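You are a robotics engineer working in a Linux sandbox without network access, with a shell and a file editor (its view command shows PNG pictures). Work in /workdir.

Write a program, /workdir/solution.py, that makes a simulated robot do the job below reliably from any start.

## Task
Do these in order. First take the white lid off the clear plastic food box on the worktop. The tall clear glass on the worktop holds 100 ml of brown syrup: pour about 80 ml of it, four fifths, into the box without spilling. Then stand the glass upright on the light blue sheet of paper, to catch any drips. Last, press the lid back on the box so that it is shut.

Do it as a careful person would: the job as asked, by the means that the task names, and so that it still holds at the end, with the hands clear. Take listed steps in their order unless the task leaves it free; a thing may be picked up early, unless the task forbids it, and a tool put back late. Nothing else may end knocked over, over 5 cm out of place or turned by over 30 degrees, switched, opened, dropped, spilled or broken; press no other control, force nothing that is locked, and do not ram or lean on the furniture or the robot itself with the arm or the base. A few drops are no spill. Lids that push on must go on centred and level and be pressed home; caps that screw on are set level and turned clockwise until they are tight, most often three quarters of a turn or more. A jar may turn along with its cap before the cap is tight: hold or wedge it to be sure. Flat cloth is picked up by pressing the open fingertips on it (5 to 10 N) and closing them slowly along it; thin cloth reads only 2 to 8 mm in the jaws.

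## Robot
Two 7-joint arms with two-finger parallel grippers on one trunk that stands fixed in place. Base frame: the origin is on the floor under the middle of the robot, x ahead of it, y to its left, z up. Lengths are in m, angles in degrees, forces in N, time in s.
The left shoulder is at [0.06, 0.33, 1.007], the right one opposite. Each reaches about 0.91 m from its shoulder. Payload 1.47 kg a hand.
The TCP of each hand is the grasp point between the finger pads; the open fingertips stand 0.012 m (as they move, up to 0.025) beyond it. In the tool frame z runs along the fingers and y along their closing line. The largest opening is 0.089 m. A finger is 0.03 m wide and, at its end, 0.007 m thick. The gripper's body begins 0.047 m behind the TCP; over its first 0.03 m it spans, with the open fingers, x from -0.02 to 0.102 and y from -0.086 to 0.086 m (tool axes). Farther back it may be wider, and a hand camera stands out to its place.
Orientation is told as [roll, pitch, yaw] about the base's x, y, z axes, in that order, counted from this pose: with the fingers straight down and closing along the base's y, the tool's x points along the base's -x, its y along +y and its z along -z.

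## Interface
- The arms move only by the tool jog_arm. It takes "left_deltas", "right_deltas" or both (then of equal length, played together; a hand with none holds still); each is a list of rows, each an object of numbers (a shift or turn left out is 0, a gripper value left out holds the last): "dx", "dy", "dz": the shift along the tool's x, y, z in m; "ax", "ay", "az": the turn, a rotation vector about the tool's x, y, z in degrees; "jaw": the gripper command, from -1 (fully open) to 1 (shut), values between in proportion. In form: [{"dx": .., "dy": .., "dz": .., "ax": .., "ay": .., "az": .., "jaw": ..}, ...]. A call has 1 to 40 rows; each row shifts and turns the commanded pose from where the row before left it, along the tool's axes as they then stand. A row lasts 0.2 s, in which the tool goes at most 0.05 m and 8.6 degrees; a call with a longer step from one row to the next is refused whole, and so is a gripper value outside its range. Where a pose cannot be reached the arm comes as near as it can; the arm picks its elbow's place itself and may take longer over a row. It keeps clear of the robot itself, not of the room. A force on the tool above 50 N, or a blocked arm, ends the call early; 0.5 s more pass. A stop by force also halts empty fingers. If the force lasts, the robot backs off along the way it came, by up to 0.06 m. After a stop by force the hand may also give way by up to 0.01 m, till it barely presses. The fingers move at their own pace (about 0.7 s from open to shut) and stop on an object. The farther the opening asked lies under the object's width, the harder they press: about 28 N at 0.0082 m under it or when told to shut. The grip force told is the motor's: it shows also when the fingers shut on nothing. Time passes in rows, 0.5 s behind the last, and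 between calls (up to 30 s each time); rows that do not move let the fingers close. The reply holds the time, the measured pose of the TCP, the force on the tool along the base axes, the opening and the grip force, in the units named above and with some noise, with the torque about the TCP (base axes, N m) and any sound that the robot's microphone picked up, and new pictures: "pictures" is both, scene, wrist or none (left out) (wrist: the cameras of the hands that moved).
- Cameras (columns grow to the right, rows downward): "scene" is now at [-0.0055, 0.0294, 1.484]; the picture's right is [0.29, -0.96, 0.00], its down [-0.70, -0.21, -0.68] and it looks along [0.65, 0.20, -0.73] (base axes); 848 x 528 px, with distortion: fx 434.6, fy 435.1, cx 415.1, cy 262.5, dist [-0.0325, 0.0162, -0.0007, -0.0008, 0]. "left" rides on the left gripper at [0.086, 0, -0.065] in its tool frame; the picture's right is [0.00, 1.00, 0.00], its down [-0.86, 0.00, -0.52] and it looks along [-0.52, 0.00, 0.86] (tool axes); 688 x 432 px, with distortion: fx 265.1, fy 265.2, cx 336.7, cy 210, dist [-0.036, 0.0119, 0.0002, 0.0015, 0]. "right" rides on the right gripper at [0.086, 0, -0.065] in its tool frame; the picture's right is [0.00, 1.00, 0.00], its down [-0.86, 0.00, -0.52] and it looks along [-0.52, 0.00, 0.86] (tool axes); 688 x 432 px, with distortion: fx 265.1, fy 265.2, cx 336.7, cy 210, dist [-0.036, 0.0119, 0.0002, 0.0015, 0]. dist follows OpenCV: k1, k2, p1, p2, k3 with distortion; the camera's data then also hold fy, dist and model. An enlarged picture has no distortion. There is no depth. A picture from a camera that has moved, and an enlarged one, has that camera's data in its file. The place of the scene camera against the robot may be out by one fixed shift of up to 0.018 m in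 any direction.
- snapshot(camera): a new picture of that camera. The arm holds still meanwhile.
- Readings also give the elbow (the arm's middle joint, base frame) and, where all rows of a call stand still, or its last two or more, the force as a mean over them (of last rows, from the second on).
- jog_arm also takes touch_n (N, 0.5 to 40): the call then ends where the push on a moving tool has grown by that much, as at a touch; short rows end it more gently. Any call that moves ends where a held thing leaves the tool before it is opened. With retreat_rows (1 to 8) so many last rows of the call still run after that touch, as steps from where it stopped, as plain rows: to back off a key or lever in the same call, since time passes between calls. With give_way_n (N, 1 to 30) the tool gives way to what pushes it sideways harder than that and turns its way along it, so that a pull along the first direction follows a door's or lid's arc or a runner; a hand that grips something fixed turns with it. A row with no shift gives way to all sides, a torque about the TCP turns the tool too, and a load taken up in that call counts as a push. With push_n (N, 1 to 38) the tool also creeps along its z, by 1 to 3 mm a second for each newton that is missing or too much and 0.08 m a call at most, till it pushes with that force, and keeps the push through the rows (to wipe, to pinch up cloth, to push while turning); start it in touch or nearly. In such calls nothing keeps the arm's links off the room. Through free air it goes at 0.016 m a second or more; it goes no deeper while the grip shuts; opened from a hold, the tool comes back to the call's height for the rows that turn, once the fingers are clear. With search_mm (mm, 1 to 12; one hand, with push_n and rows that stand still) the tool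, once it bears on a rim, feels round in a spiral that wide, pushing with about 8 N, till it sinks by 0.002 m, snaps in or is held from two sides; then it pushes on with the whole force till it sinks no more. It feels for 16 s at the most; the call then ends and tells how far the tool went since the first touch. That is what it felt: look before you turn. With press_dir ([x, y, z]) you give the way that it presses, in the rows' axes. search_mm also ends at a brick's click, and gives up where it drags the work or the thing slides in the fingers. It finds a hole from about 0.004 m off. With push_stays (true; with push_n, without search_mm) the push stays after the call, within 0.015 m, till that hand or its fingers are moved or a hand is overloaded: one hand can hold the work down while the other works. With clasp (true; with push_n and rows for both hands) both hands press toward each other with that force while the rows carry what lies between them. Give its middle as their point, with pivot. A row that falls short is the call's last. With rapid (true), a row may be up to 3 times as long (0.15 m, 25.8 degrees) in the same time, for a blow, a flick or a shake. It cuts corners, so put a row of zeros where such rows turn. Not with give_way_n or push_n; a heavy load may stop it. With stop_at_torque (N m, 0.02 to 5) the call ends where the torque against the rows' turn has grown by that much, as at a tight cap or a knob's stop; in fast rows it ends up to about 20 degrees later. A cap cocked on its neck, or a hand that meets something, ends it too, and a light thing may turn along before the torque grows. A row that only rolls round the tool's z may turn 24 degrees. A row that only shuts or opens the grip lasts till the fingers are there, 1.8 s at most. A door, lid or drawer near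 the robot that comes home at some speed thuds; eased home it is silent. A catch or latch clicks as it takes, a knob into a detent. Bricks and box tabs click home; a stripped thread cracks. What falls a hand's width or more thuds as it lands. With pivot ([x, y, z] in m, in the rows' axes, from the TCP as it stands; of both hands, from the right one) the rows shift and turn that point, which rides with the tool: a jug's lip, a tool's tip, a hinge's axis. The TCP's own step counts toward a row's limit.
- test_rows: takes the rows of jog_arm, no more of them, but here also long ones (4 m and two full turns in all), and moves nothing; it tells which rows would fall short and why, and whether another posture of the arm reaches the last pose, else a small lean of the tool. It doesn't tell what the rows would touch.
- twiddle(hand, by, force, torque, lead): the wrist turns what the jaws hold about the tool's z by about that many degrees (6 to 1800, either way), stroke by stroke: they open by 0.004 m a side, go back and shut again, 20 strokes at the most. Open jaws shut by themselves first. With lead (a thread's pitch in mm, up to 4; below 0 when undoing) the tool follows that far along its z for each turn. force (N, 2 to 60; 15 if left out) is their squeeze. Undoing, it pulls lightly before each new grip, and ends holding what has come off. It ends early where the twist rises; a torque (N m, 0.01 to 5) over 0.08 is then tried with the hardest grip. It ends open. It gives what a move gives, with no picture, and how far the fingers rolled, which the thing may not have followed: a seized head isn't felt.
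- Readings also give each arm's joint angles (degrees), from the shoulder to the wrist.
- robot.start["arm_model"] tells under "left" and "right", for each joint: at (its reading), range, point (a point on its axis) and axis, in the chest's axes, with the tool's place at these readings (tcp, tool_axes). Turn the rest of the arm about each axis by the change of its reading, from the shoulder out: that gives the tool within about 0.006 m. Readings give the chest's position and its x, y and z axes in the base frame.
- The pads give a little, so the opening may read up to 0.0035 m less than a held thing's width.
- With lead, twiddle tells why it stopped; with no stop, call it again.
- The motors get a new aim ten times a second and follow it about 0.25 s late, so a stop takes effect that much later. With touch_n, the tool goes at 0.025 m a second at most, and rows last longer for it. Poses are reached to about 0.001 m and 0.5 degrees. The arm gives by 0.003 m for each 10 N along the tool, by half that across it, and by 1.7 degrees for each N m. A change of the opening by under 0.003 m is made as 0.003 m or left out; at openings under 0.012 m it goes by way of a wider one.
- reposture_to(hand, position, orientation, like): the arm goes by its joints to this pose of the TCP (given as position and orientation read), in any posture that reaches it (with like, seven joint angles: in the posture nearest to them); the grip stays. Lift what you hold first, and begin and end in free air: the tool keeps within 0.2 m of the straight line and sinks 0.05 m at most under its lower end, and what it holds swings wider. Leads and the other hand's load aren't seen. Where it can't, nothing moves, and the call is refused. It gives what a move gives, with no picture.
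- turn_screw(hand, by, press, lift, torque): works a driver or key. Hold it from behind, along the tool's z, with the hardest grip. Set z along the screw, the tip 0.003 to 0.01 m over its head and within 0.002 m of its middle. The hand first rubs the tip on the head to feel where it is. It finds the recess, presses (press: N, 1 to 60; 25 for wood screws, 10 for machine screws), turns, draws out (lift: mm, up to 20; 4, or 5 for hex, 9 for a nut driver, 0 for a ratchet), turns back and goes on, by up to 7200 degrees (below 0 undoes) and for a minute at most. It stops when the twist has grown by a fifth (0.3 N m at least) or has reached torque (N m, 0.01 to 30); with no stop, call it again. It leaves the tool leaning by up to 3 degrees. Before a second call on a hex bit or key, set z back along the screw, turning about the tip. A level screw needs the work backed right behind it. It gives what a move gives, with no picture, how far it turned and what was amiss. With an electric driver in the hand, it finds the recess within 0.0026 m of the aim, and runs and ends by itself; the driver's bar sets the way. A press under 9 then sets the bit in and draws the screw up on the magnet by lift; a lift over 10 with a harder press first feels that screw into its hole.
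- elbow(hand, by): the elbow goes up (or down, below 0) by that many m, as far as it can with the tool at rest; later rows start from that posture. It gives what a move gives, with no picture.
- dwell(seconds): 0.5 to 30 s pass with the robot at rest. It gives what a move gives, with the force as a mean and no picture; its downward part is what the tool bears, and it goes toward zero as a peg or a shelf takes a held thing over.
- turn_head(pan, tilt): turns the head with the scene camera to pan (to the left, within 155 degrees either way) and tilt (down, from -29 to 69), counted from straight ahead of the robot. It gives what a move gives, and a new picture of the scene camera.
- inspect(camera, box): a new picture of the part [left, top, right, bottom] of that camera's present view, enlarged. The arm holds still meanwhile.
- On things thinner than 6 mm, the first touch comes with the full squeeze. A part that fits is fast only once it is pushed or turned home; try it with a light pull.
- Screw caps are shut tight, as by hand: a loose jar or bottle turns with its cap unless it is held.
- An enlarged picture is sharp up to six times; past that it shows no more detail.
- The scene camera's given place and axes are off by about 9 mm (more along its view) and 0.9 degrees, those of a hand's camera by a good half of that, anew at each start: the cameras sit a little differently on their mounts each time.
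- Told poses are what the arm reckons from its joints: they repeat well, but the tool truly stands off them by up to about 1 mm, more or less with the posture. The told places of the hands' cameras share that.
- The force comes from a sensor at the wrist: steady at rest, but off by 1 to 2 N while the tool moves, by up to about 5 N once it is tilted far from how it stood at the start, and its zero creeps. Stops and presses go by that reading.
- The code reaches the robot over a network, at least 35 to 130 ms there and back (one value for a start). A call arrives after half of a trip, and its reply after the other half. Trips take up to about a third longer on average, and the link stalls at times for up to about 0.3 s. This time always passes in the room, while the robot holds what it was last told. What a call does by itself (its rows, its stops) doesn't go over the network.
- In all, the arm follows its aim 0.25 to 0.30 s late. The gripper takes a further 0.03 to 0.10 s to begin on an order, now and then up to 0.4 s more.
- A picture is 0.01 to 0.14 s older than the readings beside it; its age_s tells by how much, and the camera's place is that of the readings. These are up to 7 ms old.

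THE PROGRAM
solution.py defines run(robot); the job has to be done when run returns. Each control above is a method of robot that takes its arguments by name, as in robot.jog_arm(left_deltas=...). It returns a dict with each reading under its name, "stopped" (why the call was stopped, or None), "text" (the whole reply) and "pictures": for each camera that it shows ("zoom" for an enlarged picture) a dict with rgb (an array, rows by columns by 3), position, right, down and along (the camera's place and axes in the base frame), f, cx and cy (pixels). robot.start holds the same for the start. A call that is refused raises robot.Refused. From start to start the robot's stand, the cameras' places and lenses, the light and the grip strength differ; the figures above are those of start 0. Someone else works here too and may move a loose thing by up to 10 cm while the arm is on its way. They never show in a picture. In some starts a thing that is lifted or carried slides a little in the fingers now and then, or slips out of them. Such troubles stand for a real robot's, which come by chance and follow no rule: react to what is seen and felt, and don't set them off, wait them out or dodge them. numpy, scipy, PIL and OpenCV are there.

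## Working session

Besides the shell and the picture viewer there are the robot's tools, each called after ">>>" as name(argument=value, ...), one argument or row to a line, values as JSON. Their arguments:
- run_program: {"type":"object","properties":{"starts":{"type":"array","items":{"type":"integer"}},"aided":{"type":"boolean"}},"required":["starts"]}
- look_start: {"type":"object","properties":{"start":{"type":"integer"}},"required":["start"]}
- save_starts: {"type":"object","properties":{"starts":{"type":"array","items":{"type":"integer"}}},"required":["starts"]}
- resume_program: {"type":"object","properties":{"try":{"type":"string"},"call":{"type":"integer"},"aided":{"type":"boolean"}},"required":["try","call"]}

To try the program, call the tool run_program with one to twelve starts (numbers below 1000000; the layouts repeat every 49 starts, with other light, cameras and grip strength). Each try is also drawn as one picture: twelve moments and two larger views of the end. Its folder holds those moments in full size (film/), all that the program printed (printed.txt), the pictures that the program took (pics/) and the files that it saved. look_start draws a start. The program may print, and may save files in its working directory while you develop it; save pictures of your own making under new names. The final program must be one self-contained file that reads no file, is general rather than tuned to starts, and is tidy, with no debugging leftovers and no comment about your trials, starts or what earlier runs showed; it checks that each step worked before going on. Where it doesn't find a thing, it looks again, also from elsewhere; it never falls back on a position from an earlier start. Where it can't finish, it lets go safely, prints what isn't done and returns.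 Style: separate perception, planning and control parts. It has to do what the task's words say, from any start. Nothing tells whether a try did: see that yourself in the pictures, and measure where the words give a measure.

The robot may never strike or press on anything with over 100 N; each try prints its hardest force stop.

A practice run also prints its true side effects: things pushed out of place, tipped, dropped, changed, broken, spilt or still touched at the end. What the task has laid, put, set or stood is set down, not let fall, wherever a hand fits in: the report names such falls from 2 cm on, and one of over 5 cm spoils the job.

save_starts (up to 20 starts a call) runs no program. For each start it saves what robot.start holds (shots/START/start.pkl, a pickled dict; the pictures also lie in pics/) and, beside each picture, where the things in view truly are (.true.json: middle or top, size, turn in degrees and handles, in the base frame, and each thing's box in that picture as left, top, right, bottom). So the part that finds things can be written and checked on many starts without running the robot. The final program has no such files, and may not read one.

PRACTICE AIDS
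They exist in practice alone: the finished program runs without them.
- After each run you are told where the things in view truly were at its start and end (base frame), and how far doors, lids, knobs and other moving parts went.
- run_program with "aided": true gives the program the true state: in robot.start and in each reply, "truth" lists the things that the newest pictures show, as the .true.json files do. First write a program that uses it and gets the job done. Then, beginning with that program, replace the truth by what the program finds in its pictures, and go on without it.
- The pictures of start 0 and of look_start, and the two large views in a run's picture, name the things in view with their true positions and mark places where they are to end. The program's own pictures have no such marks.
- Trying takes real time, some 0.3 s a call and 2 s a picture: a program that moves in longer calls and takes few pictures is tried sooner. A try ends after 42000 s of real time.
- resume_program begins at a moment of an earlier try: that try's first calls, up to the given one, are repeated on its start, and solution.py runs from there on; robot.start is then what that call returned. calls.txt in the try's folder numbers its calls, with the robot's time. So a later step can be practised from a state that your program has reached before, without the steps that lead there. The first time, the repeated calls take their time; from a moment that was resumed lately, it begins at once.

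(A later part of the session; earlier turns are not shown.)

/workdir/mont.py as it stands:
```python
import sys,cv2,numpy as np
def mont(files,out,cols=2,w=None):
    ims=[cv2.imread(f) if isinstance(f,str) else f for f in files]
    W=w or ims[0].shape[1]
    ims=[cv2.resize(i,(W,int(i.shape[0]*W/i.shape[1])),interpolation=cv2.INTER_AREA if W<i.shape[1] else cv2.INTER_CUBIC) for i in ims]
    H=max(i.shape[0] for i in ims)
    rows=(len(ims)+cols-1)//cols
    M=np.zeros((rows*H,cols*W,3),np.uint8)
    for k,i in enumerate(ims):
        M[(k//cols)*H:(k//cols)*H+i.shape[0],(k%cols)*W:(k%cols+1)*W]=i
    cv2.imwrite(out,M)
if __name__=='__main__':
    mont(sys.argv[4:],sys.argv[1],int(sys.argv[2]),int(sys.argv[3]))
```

View /tmp/m.png

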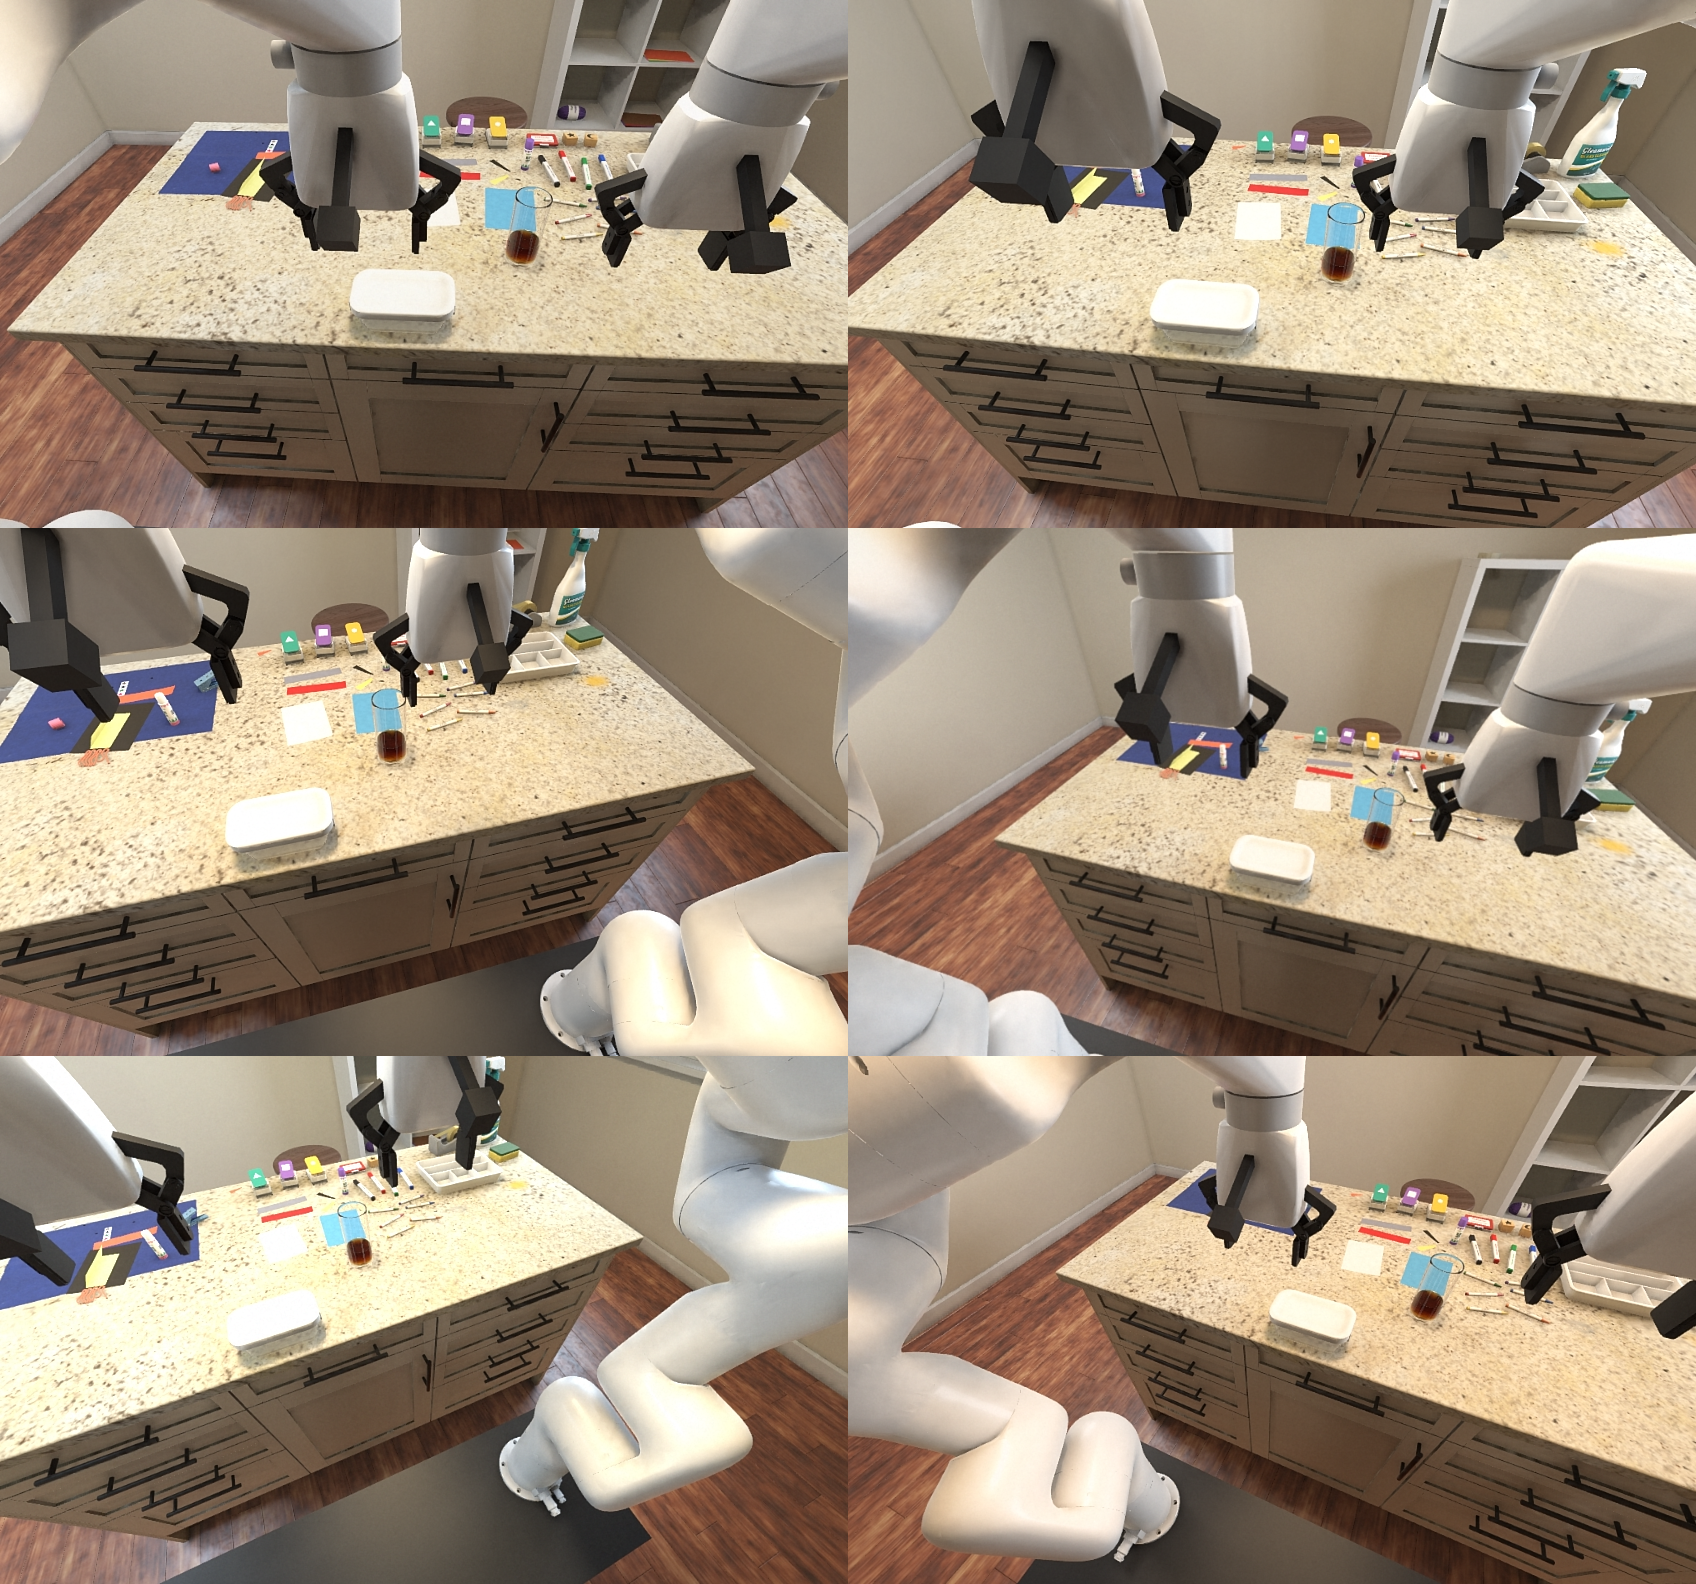

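```bash
cd /workdir; cat > lib.py <<'E'
import numpy as np, cv2, pickle, time
from scipy.spatial.transform import Rotation as Rot
R0=np.diag([-1.,1.,-1.])
def ori2R(o): return Rot.from_euler('xyz',o,degrees=True).as_matrix()@R0
def R2ori(R): return Rot.from_matrix(R@R0.T).as_euler('xyz',degrees=True)
def unit(v): v=np.asarray(v,float); return v/np.linalg.norm(v)
def frame(z,x):
    z=unit(z); x=np.asarray(x,float); x=unit(x-z*(x@z)); return np.column_stack([x,np.cross(z,x),z])
def rot(axis,deg): return Rot.from_rotvec(unit(axis)*np.radians(deg)).as_matrix()
def project(c,P):
    P=np.atleast_2d(P)-c['position']
    z=P@c['along']; x=P@c['right']/z; y=P@c['down']/z
    k1,k2,p1,p2,k3=c.get('dist',[0]*5)
    r=x*x+y*y; g=1+k1*r+k2*r*r
    xd=x*g+2*p1*x*y+p2*(r+2*x*x); yd=y*g+p1*(r+2*y*y)+2*p2*x*y
    return np.column_stack([c['f']*xd+c['cx'],c.get('fy',c['f'])*yd+c['cy']])
class Bot:
    def __init__(s,robot):
        s.r=robot; s.last=robot.start; s.n=0
        s.p={};s.R={}
        for h in('left','right'): s.sync(h)
    def sync(s,h):
        s.p[h]=np.array(s.last[h+'_position']); s.R[h]=ori2R(s.last[h+'_orientation'])
    def rows(s,h,p,R,n):
        p0,R0_=s.p[h],s.R[h]; rv=Rot.from_matrix(R0_.T@R).as_rotvec()
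        out=[]
        for i in range(n):
            Ri=R0_@Rot.from_rotvec(rv*i/n).as_matrix()
            d=Ri.T@(p-p0)/n; a=np.degrees(rv)/n
            out.append(dict(dx=d[0],dy=d[1],dz=d[2],ax=a[0],ay=a[1],az=a[2]))
        return [{k:float(v) for k,v in r.items()} for r in out]
    def steps(s,h,p,R,v,w):
        return max(1,int(np.ceil(max(np.linalg.norm(p-s.p[h])/v,np.degrees(Rot.from_matrix(s.R[h].T@R).magnitude())/w))))
    def move(s,h,p=None,R=None,v=.04,w=8,jaw=None,**kw):
        p=s.p[h] if p is None else np.array(p,float); R=s.R[h] if R is None else R
        n=s.steps(h,p,R,v,w); rows=s.rows(h,p,R,n)
        if jaw is not None: rows[0]['jaw']=float(jaw)
        for i in range(0,n,40):
            s.last=s.r.jog_arm(**{h+'_deltas':rows[i:i+40]},**kw)
            if s.last['stopped']: break
        s.p[h],s.R[h]=p,R
        if s.last['stopped'] or 'push_n' in kw or 'give_way_n' in kw: s.sync(h)
        s.say(h,p)
        return s.last
    def say(s,h,p=None):
        l=s.last
        print(f"t={l['t']} {h} pos",l[h+'_position'],'' if p is None else ('err',np.round((np.array(l[h+'_position'])-p)*1000,1).tolist()),'ori',l[h+'_orientation'],'F',l[h+'_force'],'T',l[h+'_wrist_torque'],'gap',l[h+'_finger_gap'],l[h+'_grip_force'],'J',l[h+'_joint angles'],'stop',l['stopped'])
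        ex=[x for x in l['text'].split('\n') if not x.startswith(('left_','right_','t:','chest','head pan'))]
        if ex: print('   ',ex)
    def repost(s,h,p,R,like=None):
        kw={} if like is None else dict(like=list(like))
        s.last=s.r.reposture_to(hand=h,position=[float(x) for x in p],orientation=[float(x) for x in R2ori(R)],**kw)
        s.sync(h); s.say(h,p)
    def snap(s,cam,name=None):
        r=s.r.snapshot(camera=cam); c=r['pictures'][cam]
        if name: s.save(c,name)
        return c
    def zoom(s,cam,box,name=None):
        r=s.r.inspect(camera=cam,box=[int(x) for x in box]); c=r['pictures']['zoom']
        if name: s.save(c,name)
        return c
    def save(s,c,name):
        cv2.imwrite(name+'.png',c['rgb'][...,::-1]); pickle.dump(c,open(name+'.pkl','wb'))
def truth(r):
    return {t['name']:t for t in r['truth']} if isinstance(r['truth'],list) else r['truth']
E
cat > mk.sh <<'E'
#!/bin/bash
cat lib.py $1 > solution.py
E
chmod +x mk.sh
cat > e1.py <<'E'
def run(robot):
    print(robot.start['truth'])
    print(robot.start.keys())
    b=Bot(robot)
    T=truth(robot.start)
    L=np.array(T['lid']['centre']); G=np.array(T['tall glass']['centre'])
    c=robot.start['pictures']['scene']
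    u,v=project(c,L)[0]
    b.zoom('scene',[u-80,v-45,u+80,v+55],'s_box')
    u,v=project(c,G)[0]
    b.zoom('scene',[u-80,v-50,u+80,v+50],'s_glass')
    # left camera over lid
    Rd=R0.copy()
    R=rot([0,1,0],31)@R0
    b.move('left',L+[0,0,.2]-R@np.array([.086,0,-.065]),R)
    b.snap('left','top')
    b.move('left',L+[-.05,0,.08],R0)
    b.snap('left','obl')
    R=rot([0,1,0],-40)@R0
    b.move('left',L+[-.15,0,.08],R)
    b.snap('left','front')
    b.move('left',L+[-.1,0.1,.2],R0)
    R=rot([0,0,1],-90)@rot([0,1,0],-25)@R0
    b.move('left',L+[0,.16,.1],R)
    b.snap('left','side')
    b.move('right',G+[-.12,0,.1],rot([0,1,0],-30)@R0)
    b.snap('right','glass')
    b.snap('scene','sc')
E
./mk.sh e1.py
```

```text
(no output)
```

>>> run_program(
  starts=[4],
  aided=true,
)

```text
start 4: the program ran to its end; ended at 15 s after 14 calls; force stops 0; side effects: none; picture: runs/004_start4/film.png
truly, at the start (base frame, m): food box middle [0.465, 0.1, 0.944], turned -90.0 degrees; tall glass middle [0.62, -0.12, 0.989], turned -90.0 degrees; craft paper middle [0.785, -0.12, 0.914], its own corners [[0.713, -0.058, 0.914], [0.705, -0.172, 0.916], [0.857, -0.182, 0.914], [0.864, -0.069, 0.914]], 100% lying open; lid middle [0.465, 0.1, 0.973], turned -90.0 degrees
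truly, at the end (base frame, m): food box middle [0.465, 0.1, 0.944], turned -90.0 degrees; tall glass middle [0.62, -0.12, 0.989], turned -90.0 degrees; craft paper middle [0.785, -0.12, 0.914], its own corners [[0.713, -0.058, 0.914], [0.705, -0.172, 0.916], [0.857, -0.182, 0.914], [0.864, -0.069, 0.914]], 100% lying open; lid middle [0.465, 0.1, 0.973], turned -90.0 degrees; crayon middle [0.692, -0.26, 0.918], turned -78.0 degrees; crayon middle [0.75, -0.255, 0.918], turned -69.0 degrees; crayon middle [0.718, -0.345, 0.918], turned -106.0 degrees; note paper middle [0.785, 0.05, 0.914], its own corners [[0.711, 0.094, 0.914], [0.72, -0.006, 0.916], [0.859, 0.006, 0.914], [0.85, 0.106, 0.914]], 100% lying open; middle cupboard drawer middle [0.693, 0.0, 0.79], slid to 0.0 (shut 0.0, open 0.575); crayon middle [0.808, -0.25, 0.918], turned -104.0 degrees; crayon middle [0.788, -0.36, 0.918], turned -96.0 degrees; glue middle [0.855, 0.347, 0.984], slid to 0.008 (shut 0.0, open 0.02); crayon middle [0.828, -0.35, 0.918], turned -81.0 degrees; glue stick middle [0.855, 0.347, 0.957], turned -142.0 degrees; paper offcut middle [0.903, -0.108, 0.914], its own corners [[0.878, -0.093, 0.914], [0.917, -0.132, 0.916], [0.923, -0.127, 0.915], [0.894, -0.08, 0.914]], 100% lying open
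truly, parts that move: middle cupboard drawer slides from 0 (shut) to 575 (open) mm: 0 at the start, 0 to 0 on the way, 0 at the end; glue slides from 0 (shut) to 20 (open) mm: 8 at the start, 8 to 8 on the way, 8 at the end
n_corners': [[0.713, -0.058, 0.914], [0.705, -0.172, 0.916], [0.857, -0.182, 0.914], [0.864, -0.069, 0.914]], 'lies_open': 1.0}, {'name': 'lid', 'centre': [0.465, 0.1, 0.973], 'size': [0.17, 0.098, 0.017], 'yaw': -90.0, 'tilt': 0, 'foot_top_z': [0.965, 0.982]}]
dict_keys(['stopped', 'text', 't', 'left_position', 'left_orientation', 'left_force', 'left_wrist_torque', 'left_finger_gap', 'left_grip_force', 'left_joint angles', 'left_elbow', 'right_position', 'right_orientation', 'right_force', 'right_wrist_torque', 'right_finger_gap', 'right_grip_force', 'right_joint angles', 'right_elbow', 'chest position', 'chest axes', 'head pan, tilt', 'truth', 'pictures', 'arm_model'])
t=3.4 left pos [0.5052, 0.1001, 1.0732] ('err', [-0.0, 0.1, 0.2]) ori [0.2, 30.9, 0.0] F [0.2, -0.2, 0.3] T [0.03, -0.01, -0.01] gap 0.0887 0.0 J [27.8, 36.9, -13.5, 48.0, 19.0, 125.0, -158.3] stop None
    ["left joints allow a turn about the tool's z of: [20.0, -350.0]"]
t=4.8 left pos [0.4143, 0.1001, 1.0529] ('err', [-0.7, 0.1, -0.1]) ori [0.2, 0.1, -0.2] F [0.2, -0.1, -0.2] T [0.02, 0.02, 0.0] gap 0.0887 0.0 J [44.0, -11.1, -9.9, 114.4, -2.1, 76.7, -145.4] stop None
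    ["left joints allow a turn about the tool's z of: [30.0, -320.0]"]
t=6.5 left pos [0.3148, 0.1006, 1.0529] ('err', [-0.2, 0.6, -0.1]) ori [0.0, -40.2, -0.1] F [0.1, 0.3, -0.3] T [-0.03, 0.0, -0.03] gap 0.0887 0.0 J [45.2, -47.8, 12.2, 152.9, -29.2, 53.4, -111.3] stop None
    ["left joints allow a turn about the tool's z of: [80.0, -350.0]"]
t=8.9 left pos [0.365, 0.1998, 1.1728] ('err', [0.0, -0.2, -0.2]) ori [0.0, -0.2, -0.3] F [-0.1, 0.0, 0.1] T [0.0, -0.03, 0.0] gap 0.0887 0.0 J [48.7, -26.1, -17.4, 106.4, -7.8, 98.5, -148.5] stop None
    ["left joints allow a turn about the tool's z of: [30.0, -360.0]"]
t=12.6 left pos [0.4486, 0.2516, 1.0896] ('err', [-16.4, -8.4, 16.6]) ori [-2.9, -21.3, -74.5] F [0.2, -0.1, 0.0] T [0.01, 0.01, -0.01] gap 0.0887 0.1 J [161.1, -110.9, -6.0, 110.8, -83.2, 153.1, -175.3] stop None
    ['left hand out of reach, approached as far as the arm can: row 11 (row 11: joint 7 at its end (1 is at the shoulder); short by 0.012 m and 7.0 degrees)', "left joints allow a turn about the tool's z of: [0.0, -360.0]"]
t=14.4 right pos [0.4993, -0.1203, 1.089] ('err', [-0.7, -0.3, 0.0]) ori [-0.1, -29.8, -0.1] F [-0.3, 0.9, -0.3] T [-0.14, -0.07, -0.06] gap 0.0887 0.1 J [60.7, -19.6, -25.5, 123.9, -32.0, 52.5, -130.3] stop None
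    ["right joints allow a turn about the tool's z of: [320.0, -50.0]"]
```

```bash
cd /workdir; ls -R runs/004_start4 | head -60; cat runs/004_start4/calls.txt; cd runs/004_start4; D=$(dirname $(find . -name s_box.png)); python3 ../../mont.py /tmp/m.png 2 848 $D/{s_box,s_glass,top,obl,front,side}.png
```

```text
runs/004_start4:
calls.txt
film
film.png
front.pkl
front.png
glass.pkl
glass.png
obl.pkl
obl.png
pics
printed.txt
s_box.pkl
s_box.png
s_glass.pkl
s_glass.png
sc.pkl
sc.png
side.pkl
side.png
solution.py
top.pkl
top.png

runs/004_start4/film:
00_0s.png
01_0s.png
02_6s.png
03_6s.png
04_6s.png
05_13s.png
06_13s.png
07_15s.png
08_15s.png
09_15s.png
10_15s.png
11_15s.png

runs/004_start4/pics:
000_left.json
000_left.png
000_right.json
000_right.png
000_scene.json
000_scene.png
001_zoom.json
001_zoom.png
002_zoom.json
002_zoom.png
004_left.json
004_left.png
006_left.json
006_left.png
009_left.json
009_left.png
013_left.json
013_left.png
015_right.json
015_right.png
016_scene.json
1 0.1 s inspect
2 0.1 s inspect
3 3.4 s jog_arm
4 3.4 s snapshot
5 4.8 s jog_arm
6 4.9 s snapshot
7 6.5 s jog_arm
8 6.5 s snapshot
9 8.9 s jog_arm
10 12.6 s jog_arm
11 12.6 s snapshot
12 14.4 s jog_arm
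13 14.5 s snapshot
14 14.6 s snapshot
```

View /tmp/m.png

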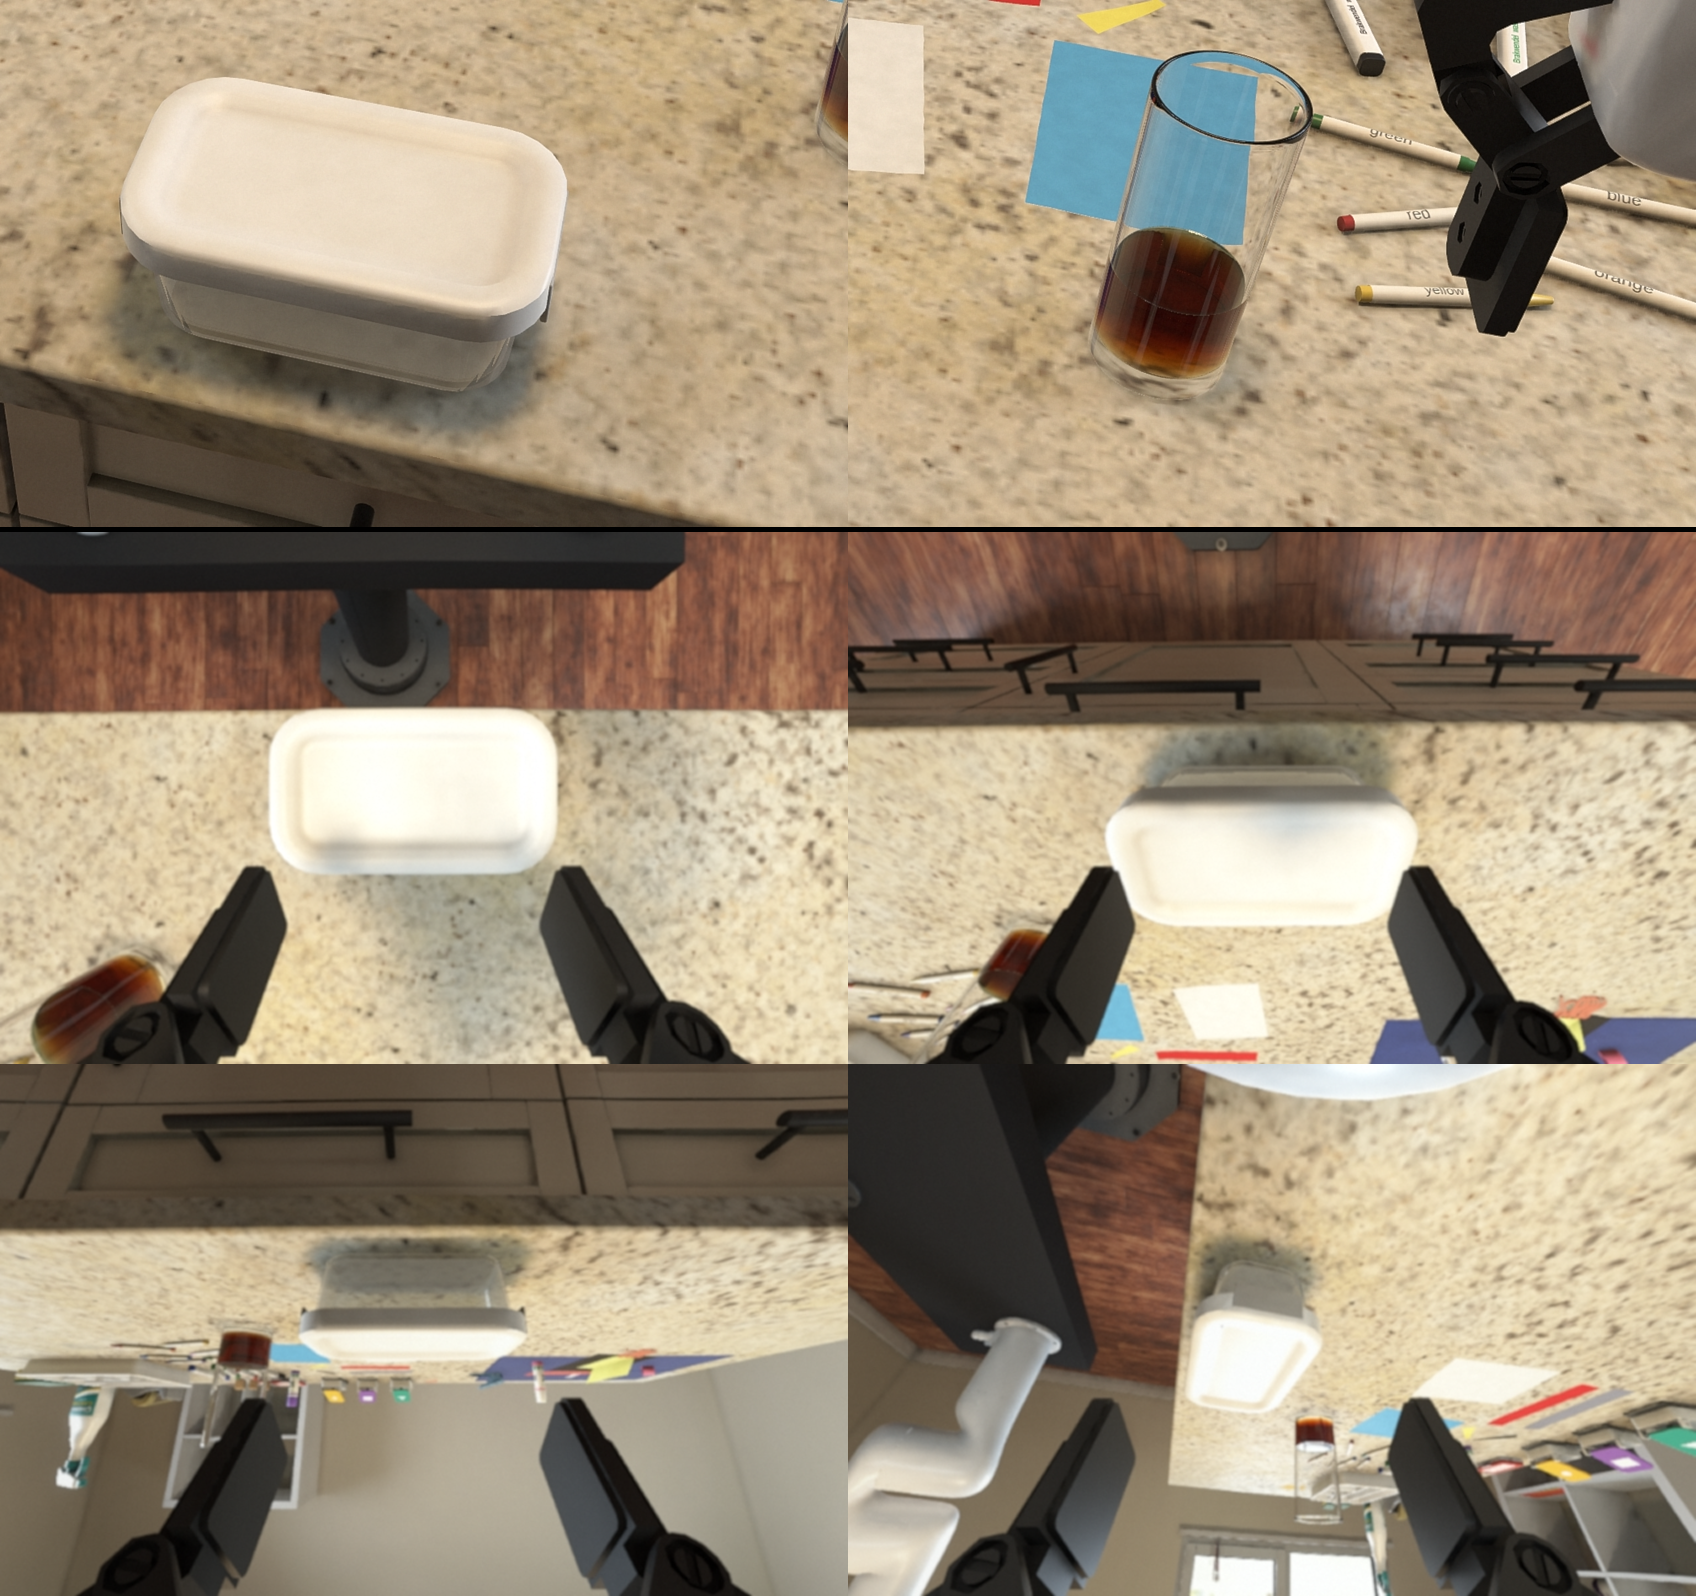

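```bash
cd /workdir; cat > e2.py <<'E'
def zoomat(b,cam,P,w,name):
    c=b.snap(cam,name+'_full')
    u,v=project(c,P)[0]
    h=w*432/688
    b.zoom(cam,[u-w/2,v-h/2,u+w/2,v+h/2],name)
def run(robot):
    b=Bot(robot)
    T=truth(robot.start)
    L=np.array(T['lid']['centre']); G=np.array(T['tall glass']['centre'])
    cam=np.array([.086,0,-.065])
    # camera level with the lid, in front of worktop edge
    R=rot([0,1,0],-50)@R0
    b.move('left',L+[-.2,0,.12],R)
    b.move('left',L+[-.2,0,-.008]-R@cam,R)
    zoomat(b,'left',L+[0,0,-.02],320,'f1')
    zoomat(b,'left',L+[0,0.08,-.01],115,'f2')
    zoomat(b,'left',L+[0,-0.08,-.01],115,'f3')
    b.move('left',L+[-.2,.085,-.008]-R@cam,R)
    zoomat(b,'left',L+[0,0.08,-.01],115,'f4')
    b.move('left',L+[-.15,.085,.2],R0)
    b.move('left',L+[0,.3,.3],R0)
    R=rot([0,0,1],90)@rot([0,1,0],-20)@R0
    b.move('right',L+[-.05,-.2,.2],R)
    b.move('right',L+[0,-.25,.08]-R@cam,R)
    zoomat(b,'right',L+[0,-0.08,-.02],200,'f5')
    b.move('right',L+[-.05,-.2,.2],R)
    R=rot([0,1,0],-50)@R0
    b.move('right',G+[-.3,0,.15],R)
    b.move('right',G+[-.3,0,.02]-R@cam,R)
    zoomat(b,'right',G,260,'f6')
E
./mk.sh e2.py
```

```text
(no output)
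```

>>> run_program(
  starts=[0],
  aided=true,
)

```text
start 0: the program ran to its end; ended at 21 s after 22 calls; force stops 0; side effects: none; picture: runs/005_start0/film.png
truly, at the start (base frame, m): food box middle [0.515, 0.1, 0.944], turned -90.0 degrees; tall glass middle [0.67, -0.12, 0.989], turned -90.0 degrees; craft paper middle [0.835, -0.12, 0.914], its own corners [[0.763, -0.058, 0.914], [0.755, -0.172, 0.916], [0.907, -0.182, 0.914], [0.914, -0.069, 0.914]], 100% lying open; lid middle [0.515, 0.1, 0.973], turned -90.0 degrees
truly, at the end (base frame, m): food box middle [0.515, 0.1, 0.944], turned -90.0 degrees; tall glass middle [0.67, -0.12, 0.989], turned -90.0 degrees; craft paper middle [0.835, -0.12, 0.914], its own corners [[0.763, -0.058, 0.914], [0.755, -0.172, 0.916], [0.907, -0.182, 0.914], [0.914, -0.069, 0.914]], 100% lying open; lid middle [0.515, 0.1, 0.973], turned -90.0 degrees; crayon middle [0.742, -0.26, 0.918], turned -78.0 degrees
truly, parts that move: middle cupboard drawer slides from 0 (shut) to 575 (open) mm: 0 at the start, 0 to 0 on the way, 0 at the end
 ["left joints allow a turn about the tool's z of: [80.0, -360.0]"]
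t=7.7 left pos [0.3645, 0.1844, 1.1736] ('err', [-0.5, -0.6, 0.6]) ori [-0.1, 0.0, -0.2] F [0.0, 0.0, 0.0] T [0.0, 0.0, 0.0] gap 0.0888 0.0 J [45.8, -24.2, -14.2, 105.3, -5.8, 98.2, -148.2] stop None
    ["left joints allow a turn about the tool's z of: [30.0, -360.0]"]
t=10.2 left pos [0.5146, 0.4, 1.2738] ('err', [-0.4, 0.0, 0.8]) ori [-0.1, 0.0, 0.0] F [-0.1, 0.0, -0.1] T [0.0, -0.01, 0.01] gap 0.0888 0.0 J [138.4, -26.6, -110.1, 38.5, -31.6, 127.1, -174.3] stop None
    ["left joints allow a turn about the tool's z of: [0.0, -360.0]"]
t=13.4 right pos [0.4523, -0.1083, 1.1772] ('err', [-12.7, -8.3, 4.2]) ori [1.7, -18.2, 79.8] F [0.4, -0.4, 0.0] T [0.07, 0.07, 0.02] gap 0.0888 0.1 J [170.3, -88.4, -20.1, 89.8, -85.3, 141.6, -175.5] stop None
    ['right hand out of reach, approached as far as the arm can: row 11 (row 11: joint 7 at its end (1 is at the shoulder); short by 0.004 m and 2.0 degrees)', "right joints allow a turn about the tool's z of: [360.0, 0.0]"]
t=14.3 right pos [0.4577, -0.1038, 1.1551] ('err', [-57.3, -56.8, 133.8]) ori [2.1, -18.0, 79.2] F [0.7, 0.1, -0.2] T [0.01, 0.11, 0.02] gap 0.0888 0.1 J [175.4, -93.8, -15.8, 92.9, -91.8, 146.1, -175.1] stop None
    ['right hand out of reach, approached as far as the arm can: row 1 (row 1: joint 1, 7 at its end (1 is at the shoulder); short by 0.011 m and 0.0 degrees)', "right joints allow a turn about the tool's z of: [350.0, 0.0]"]
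t=16.1 right pos [0.4111, -0.1391, 1.2899] ('err', [-53.9, -39.1, 116.9]) ori [2.7, -18.1, 79.0] F [0.3, 0.0, 0.0] T [0.01, 0.07, 0.01] gap 0.0888 0.0 J [175.3, -67.9, -11.9, 67.2, -86.0, 150.8, -175.0] stop None
    ['right hand out of reach, approached as far as the arm can: row 5 (row 5: joint 1, 7 at its end (1 is at the shoulder); short by 0.021 m and 0.0 degrees)', "right joints allow a turn about the tool's z of: [360.0, 0.0]"]
t=19.2 right pos [0.3134, -0.1438, 1.2606] ('err', [-56.6, -23.8, 121.6]) ori [-2.7, -47.5, -8.0] F [0.2, -0.4, 0.0] T [0.08, 0.04, 0.03] gap 0.0888 0.0 J [142.4, -53.3, -23.3, 114.0, -74.8, 136.2, -85.9] stop None
    ["right joints allow a turn about the tool's z of: [270.0, -90.0]"]
t=20.7 right pos [0.4116, -0.1646, 1.15] ('err', [-63.5, -44.6, 116.9]) ori [-2.8, -47.4, -7.8] F [0.1, 0.0, 0.1] T [0.03, 0.03, -0.01] gap 0.0888 0.0 J [135.8, -73.3, -34.9, 133.1, -88.9, 127.1, -89.6] stop None
    ["right joints allow a turn about the tool's z of: [260.0, -80.0]"]
```

```bash
cd /workdir/runs/005_start0;  python3 ../../mont.py /tmp/m.png 2 848 f{1,2,3,4,5,6}.png
```

```text
(no output)
```

View /tmp/m.png

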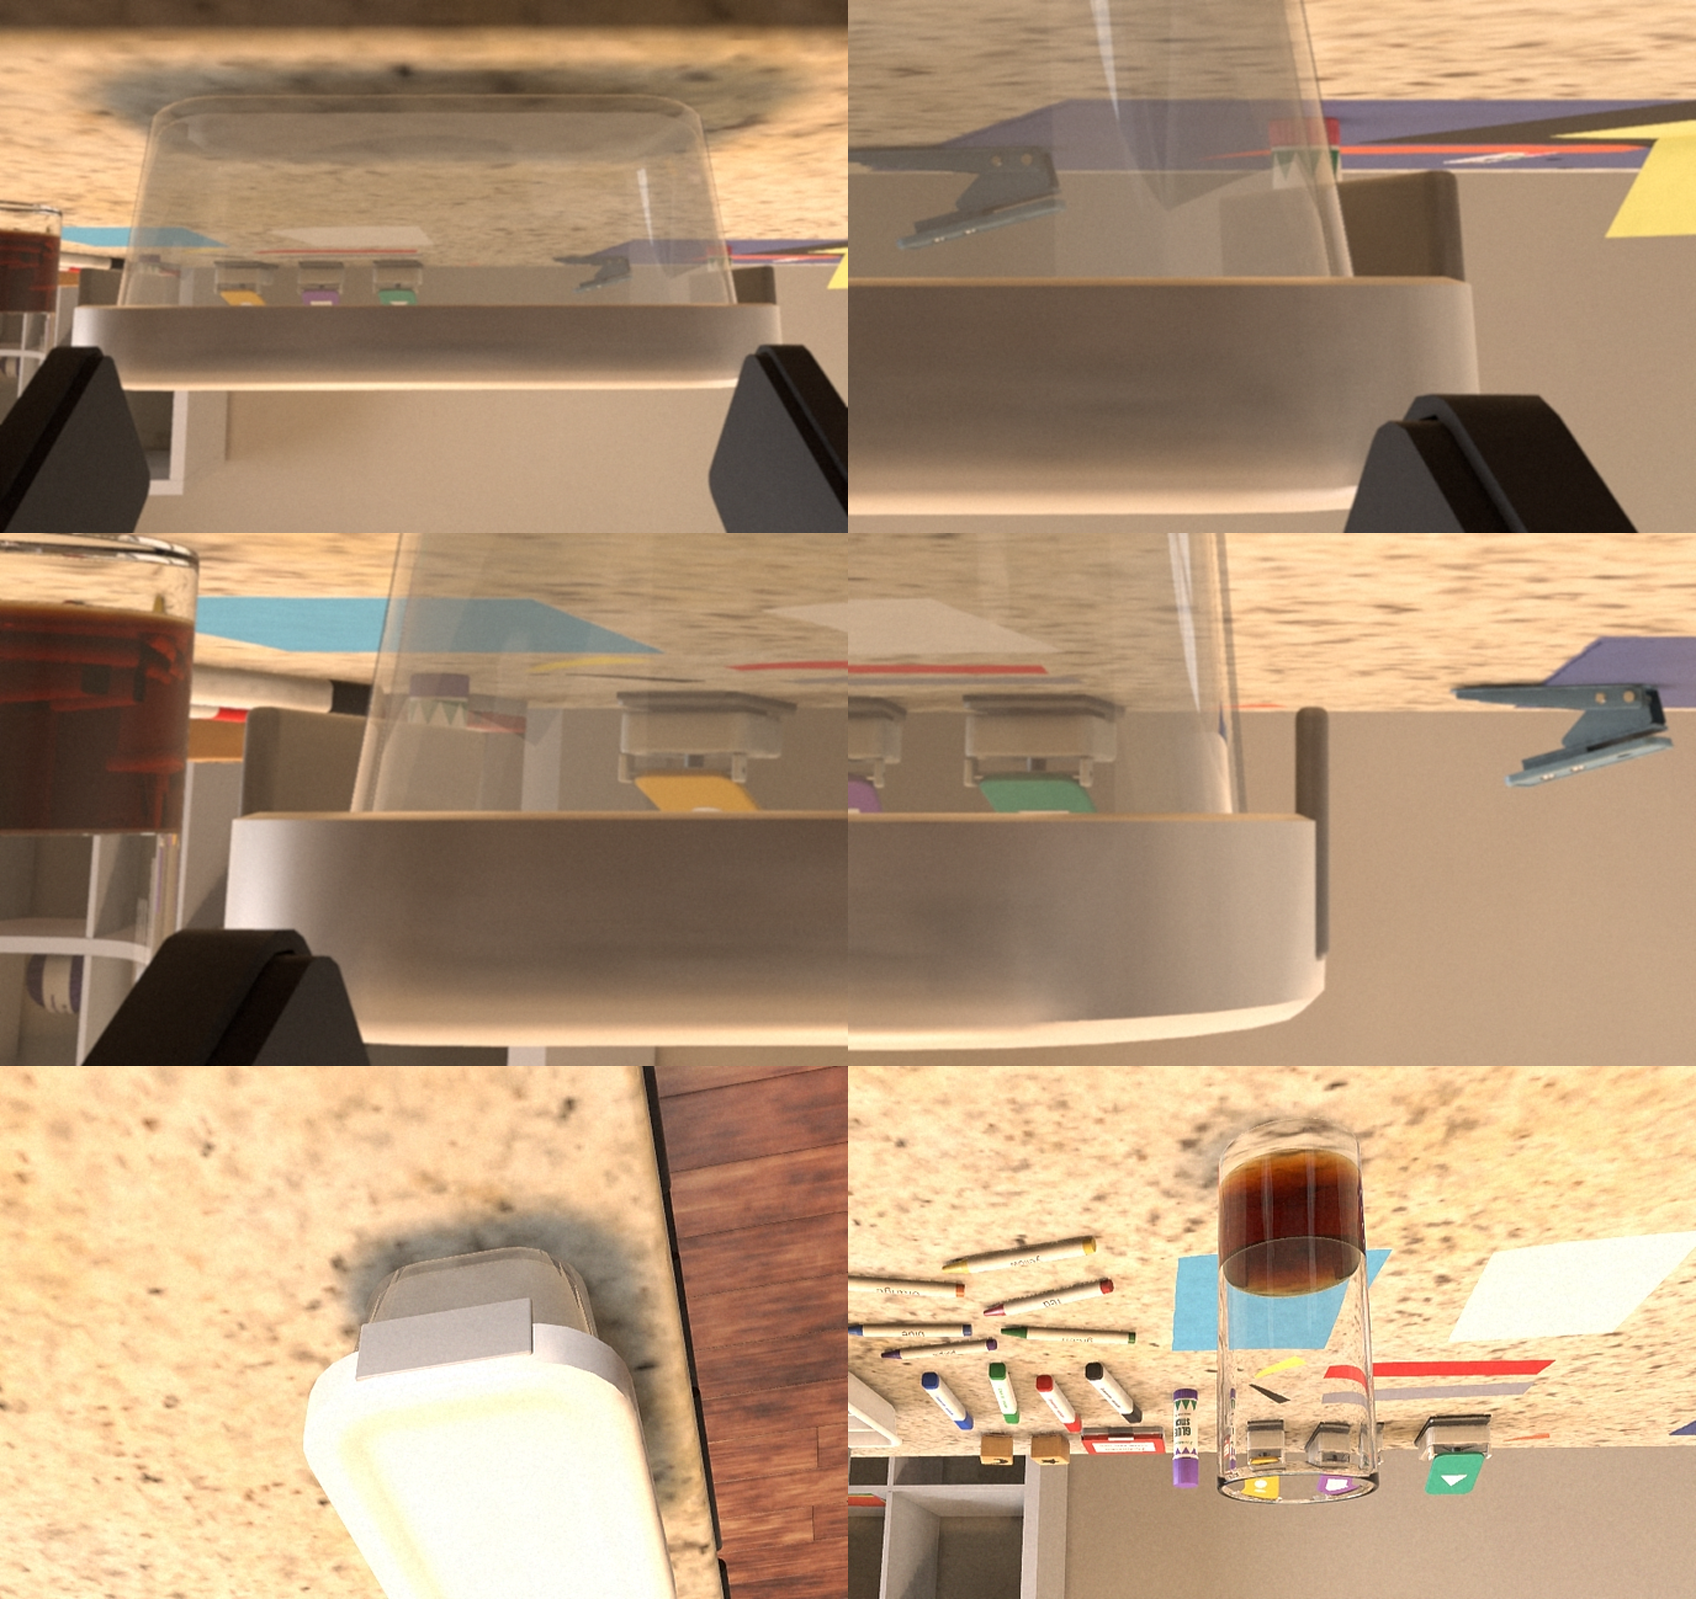

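```bash
cd /workdir; cat > geo.py <<'E'
from lib import *
def ray(c,uv):
    uv=np.atleast_2d(np.asarray(uv,float))
    K=np.array([[c['f'],0,c['cx']],[0,c.get('fy',c['f']),c['cy']],[0,0,1]])
    d=c.get('dist'); d=np.zeros(5) if d is None else np.asarray(d,float)
    n=cv2.undistortPoints(uv[:,None,:],K,d)[:,0]
    return n[:,:1]*c['right']+n[:,1:]*c['down']+c['along']
def hit(c,uv,ax,val):
    r=ray(c,uv); t=(val-c['position'][ax])/r[:,ax]
    return c['position']+r*t[:,None]
def load(f): return pickle.load(open(f,'rb'))
E
python3 - <<'E'
from geo import *
np.set_printoptions(precision=4,suppress=True)
c=load('runs/005_start0/f4.pkl'); print({k:v for k,v in c.items() if k!='rgb'},c['rgb'].shape)
s=c['rgb'].shape[1]/848
def P(u,v,ox,oy): return [(u-ox)*s,(v-oy)*s]
for n,(u,v) in dict(tabtip=(1328,708),tabin=(1296,708),skirtbot=(1314,818),tabtop=(1328,958),wall_top=(1247,812),wall_hi=(1232,535),lidtopcorner=(1325,990)).items():
    print(n,hit(c,P(u,v,848,532),0,.515-.025))
c=load('runs/005_start0/f1.pkl')
for n,(u,v),x in [('skb',(424,304),.049),('top',(424,390),.045),('boxbot',(424,95),.033),('lb',(152,120),.02),('rb',(697,120),.02),('lt',(118,303),.025),('rt',(737,303),.025),('ll',(75,310),.027),('rl',(779,310),.027)]:
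    print(n,hit(c,P(u,v,0,0),0,.515-x))
print('edge',hit(c,P(424,30,0,0),2,.914))
c=load('runs/004_start4/top.pkl')
s=688/848
print(hit(c,[P(424,710,0,532),P(100,710,0,532)],2,.914))
print(hit(c,[P(413,709,0,532),P(413,873,0,532),P(269,790,0,532),P(557,790,0,532),P(298,790,0,532),P(413,735,0,532)],2,.979))
c=load('runs/005_start0/f5.pkl');s=c['rgb'].shape[1]/848
print(hit(c,[P(358,1326,0,1064),P(531,1298,0,1064),P(358,1380,0,1064),P(533,1353,0,1064)],1,.1-.086))
print(hit(c,[P(370,1295,0,1064),P(590,1290,0,1064),P(480,1250,0,1064)],1,.1-.068))
E
python3 mont.py /tmp/m.png 1 1376 runs/005_start0/f5.png
```

```text
{'position': array([0.3151, 0.1854, 0.9646]), 'right': array([-0.001 ,  1.    , -0.0007]), 'down': array([0.1493, 0.0009, 0.9887]), 'along': array([ 0.9887,  0.0009, -0.1494]), 'f': 1566.4, 'cx': 393.2, 'cy': -6.1, 'age_s': 0.123} (433, 688, 3)
tabtip [[0.49   0.1852 0.9549]]
tabin [[0.49   0.1823 0.9549]]
skirtbot [[0.49   0.1839 0.9648]]
tabtop [[0.49   0.1852 0.977 ]]
wall_top [[0.49   0.1779 0.9642]]
wall_hi [[0.49   0.1763 0.9392]]
lidtopcorner [[0.49   0.1849 0.9798]]
skb [[0.466  0.0993 0.9642]]
top [[0.47   0.0993 0.9827]]
boxbot [[0.482  0.0991 0.9126]]
lb [[0.495  0.0262 0.9156]]
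rb [[0.495  0.1721 0.9155]]
lt [[0.49   0.0227 0.964 ]]
rt [[0.49   0.1774 0.964 ]]
ll [[0.488  0.0131 0.9657]]
rl [[0.488  0.1868 0.9657]]
edge [[0.4373 0.0994 0.914 ]]
[[ 0.4016  0.1076  0.914 ]
 [ 0.3997 -0.1555  0.914 ]]
[[0.4168 0.0992 0.979 ]
 [0.514  0.0991 0.979 ]
 [0.4647 0.0133 0.979 ]
 [0.4648 0.1848 0.979 ]
 [0.4647 0.0307 0.979 ]
 [0.4322 0.0992 0.979 ]]
[[0.5355 0.014  0.9513]
 [0.483  0.014  0.951 ]
 [0.5334 0.014  0.9737]
 [0.4827 0.014  0.9735]]
[[0.5404 0.032  0.9175]
 [0.4675 0.032  0.9317]
 [0.5034 0.032  0.9038]]
```

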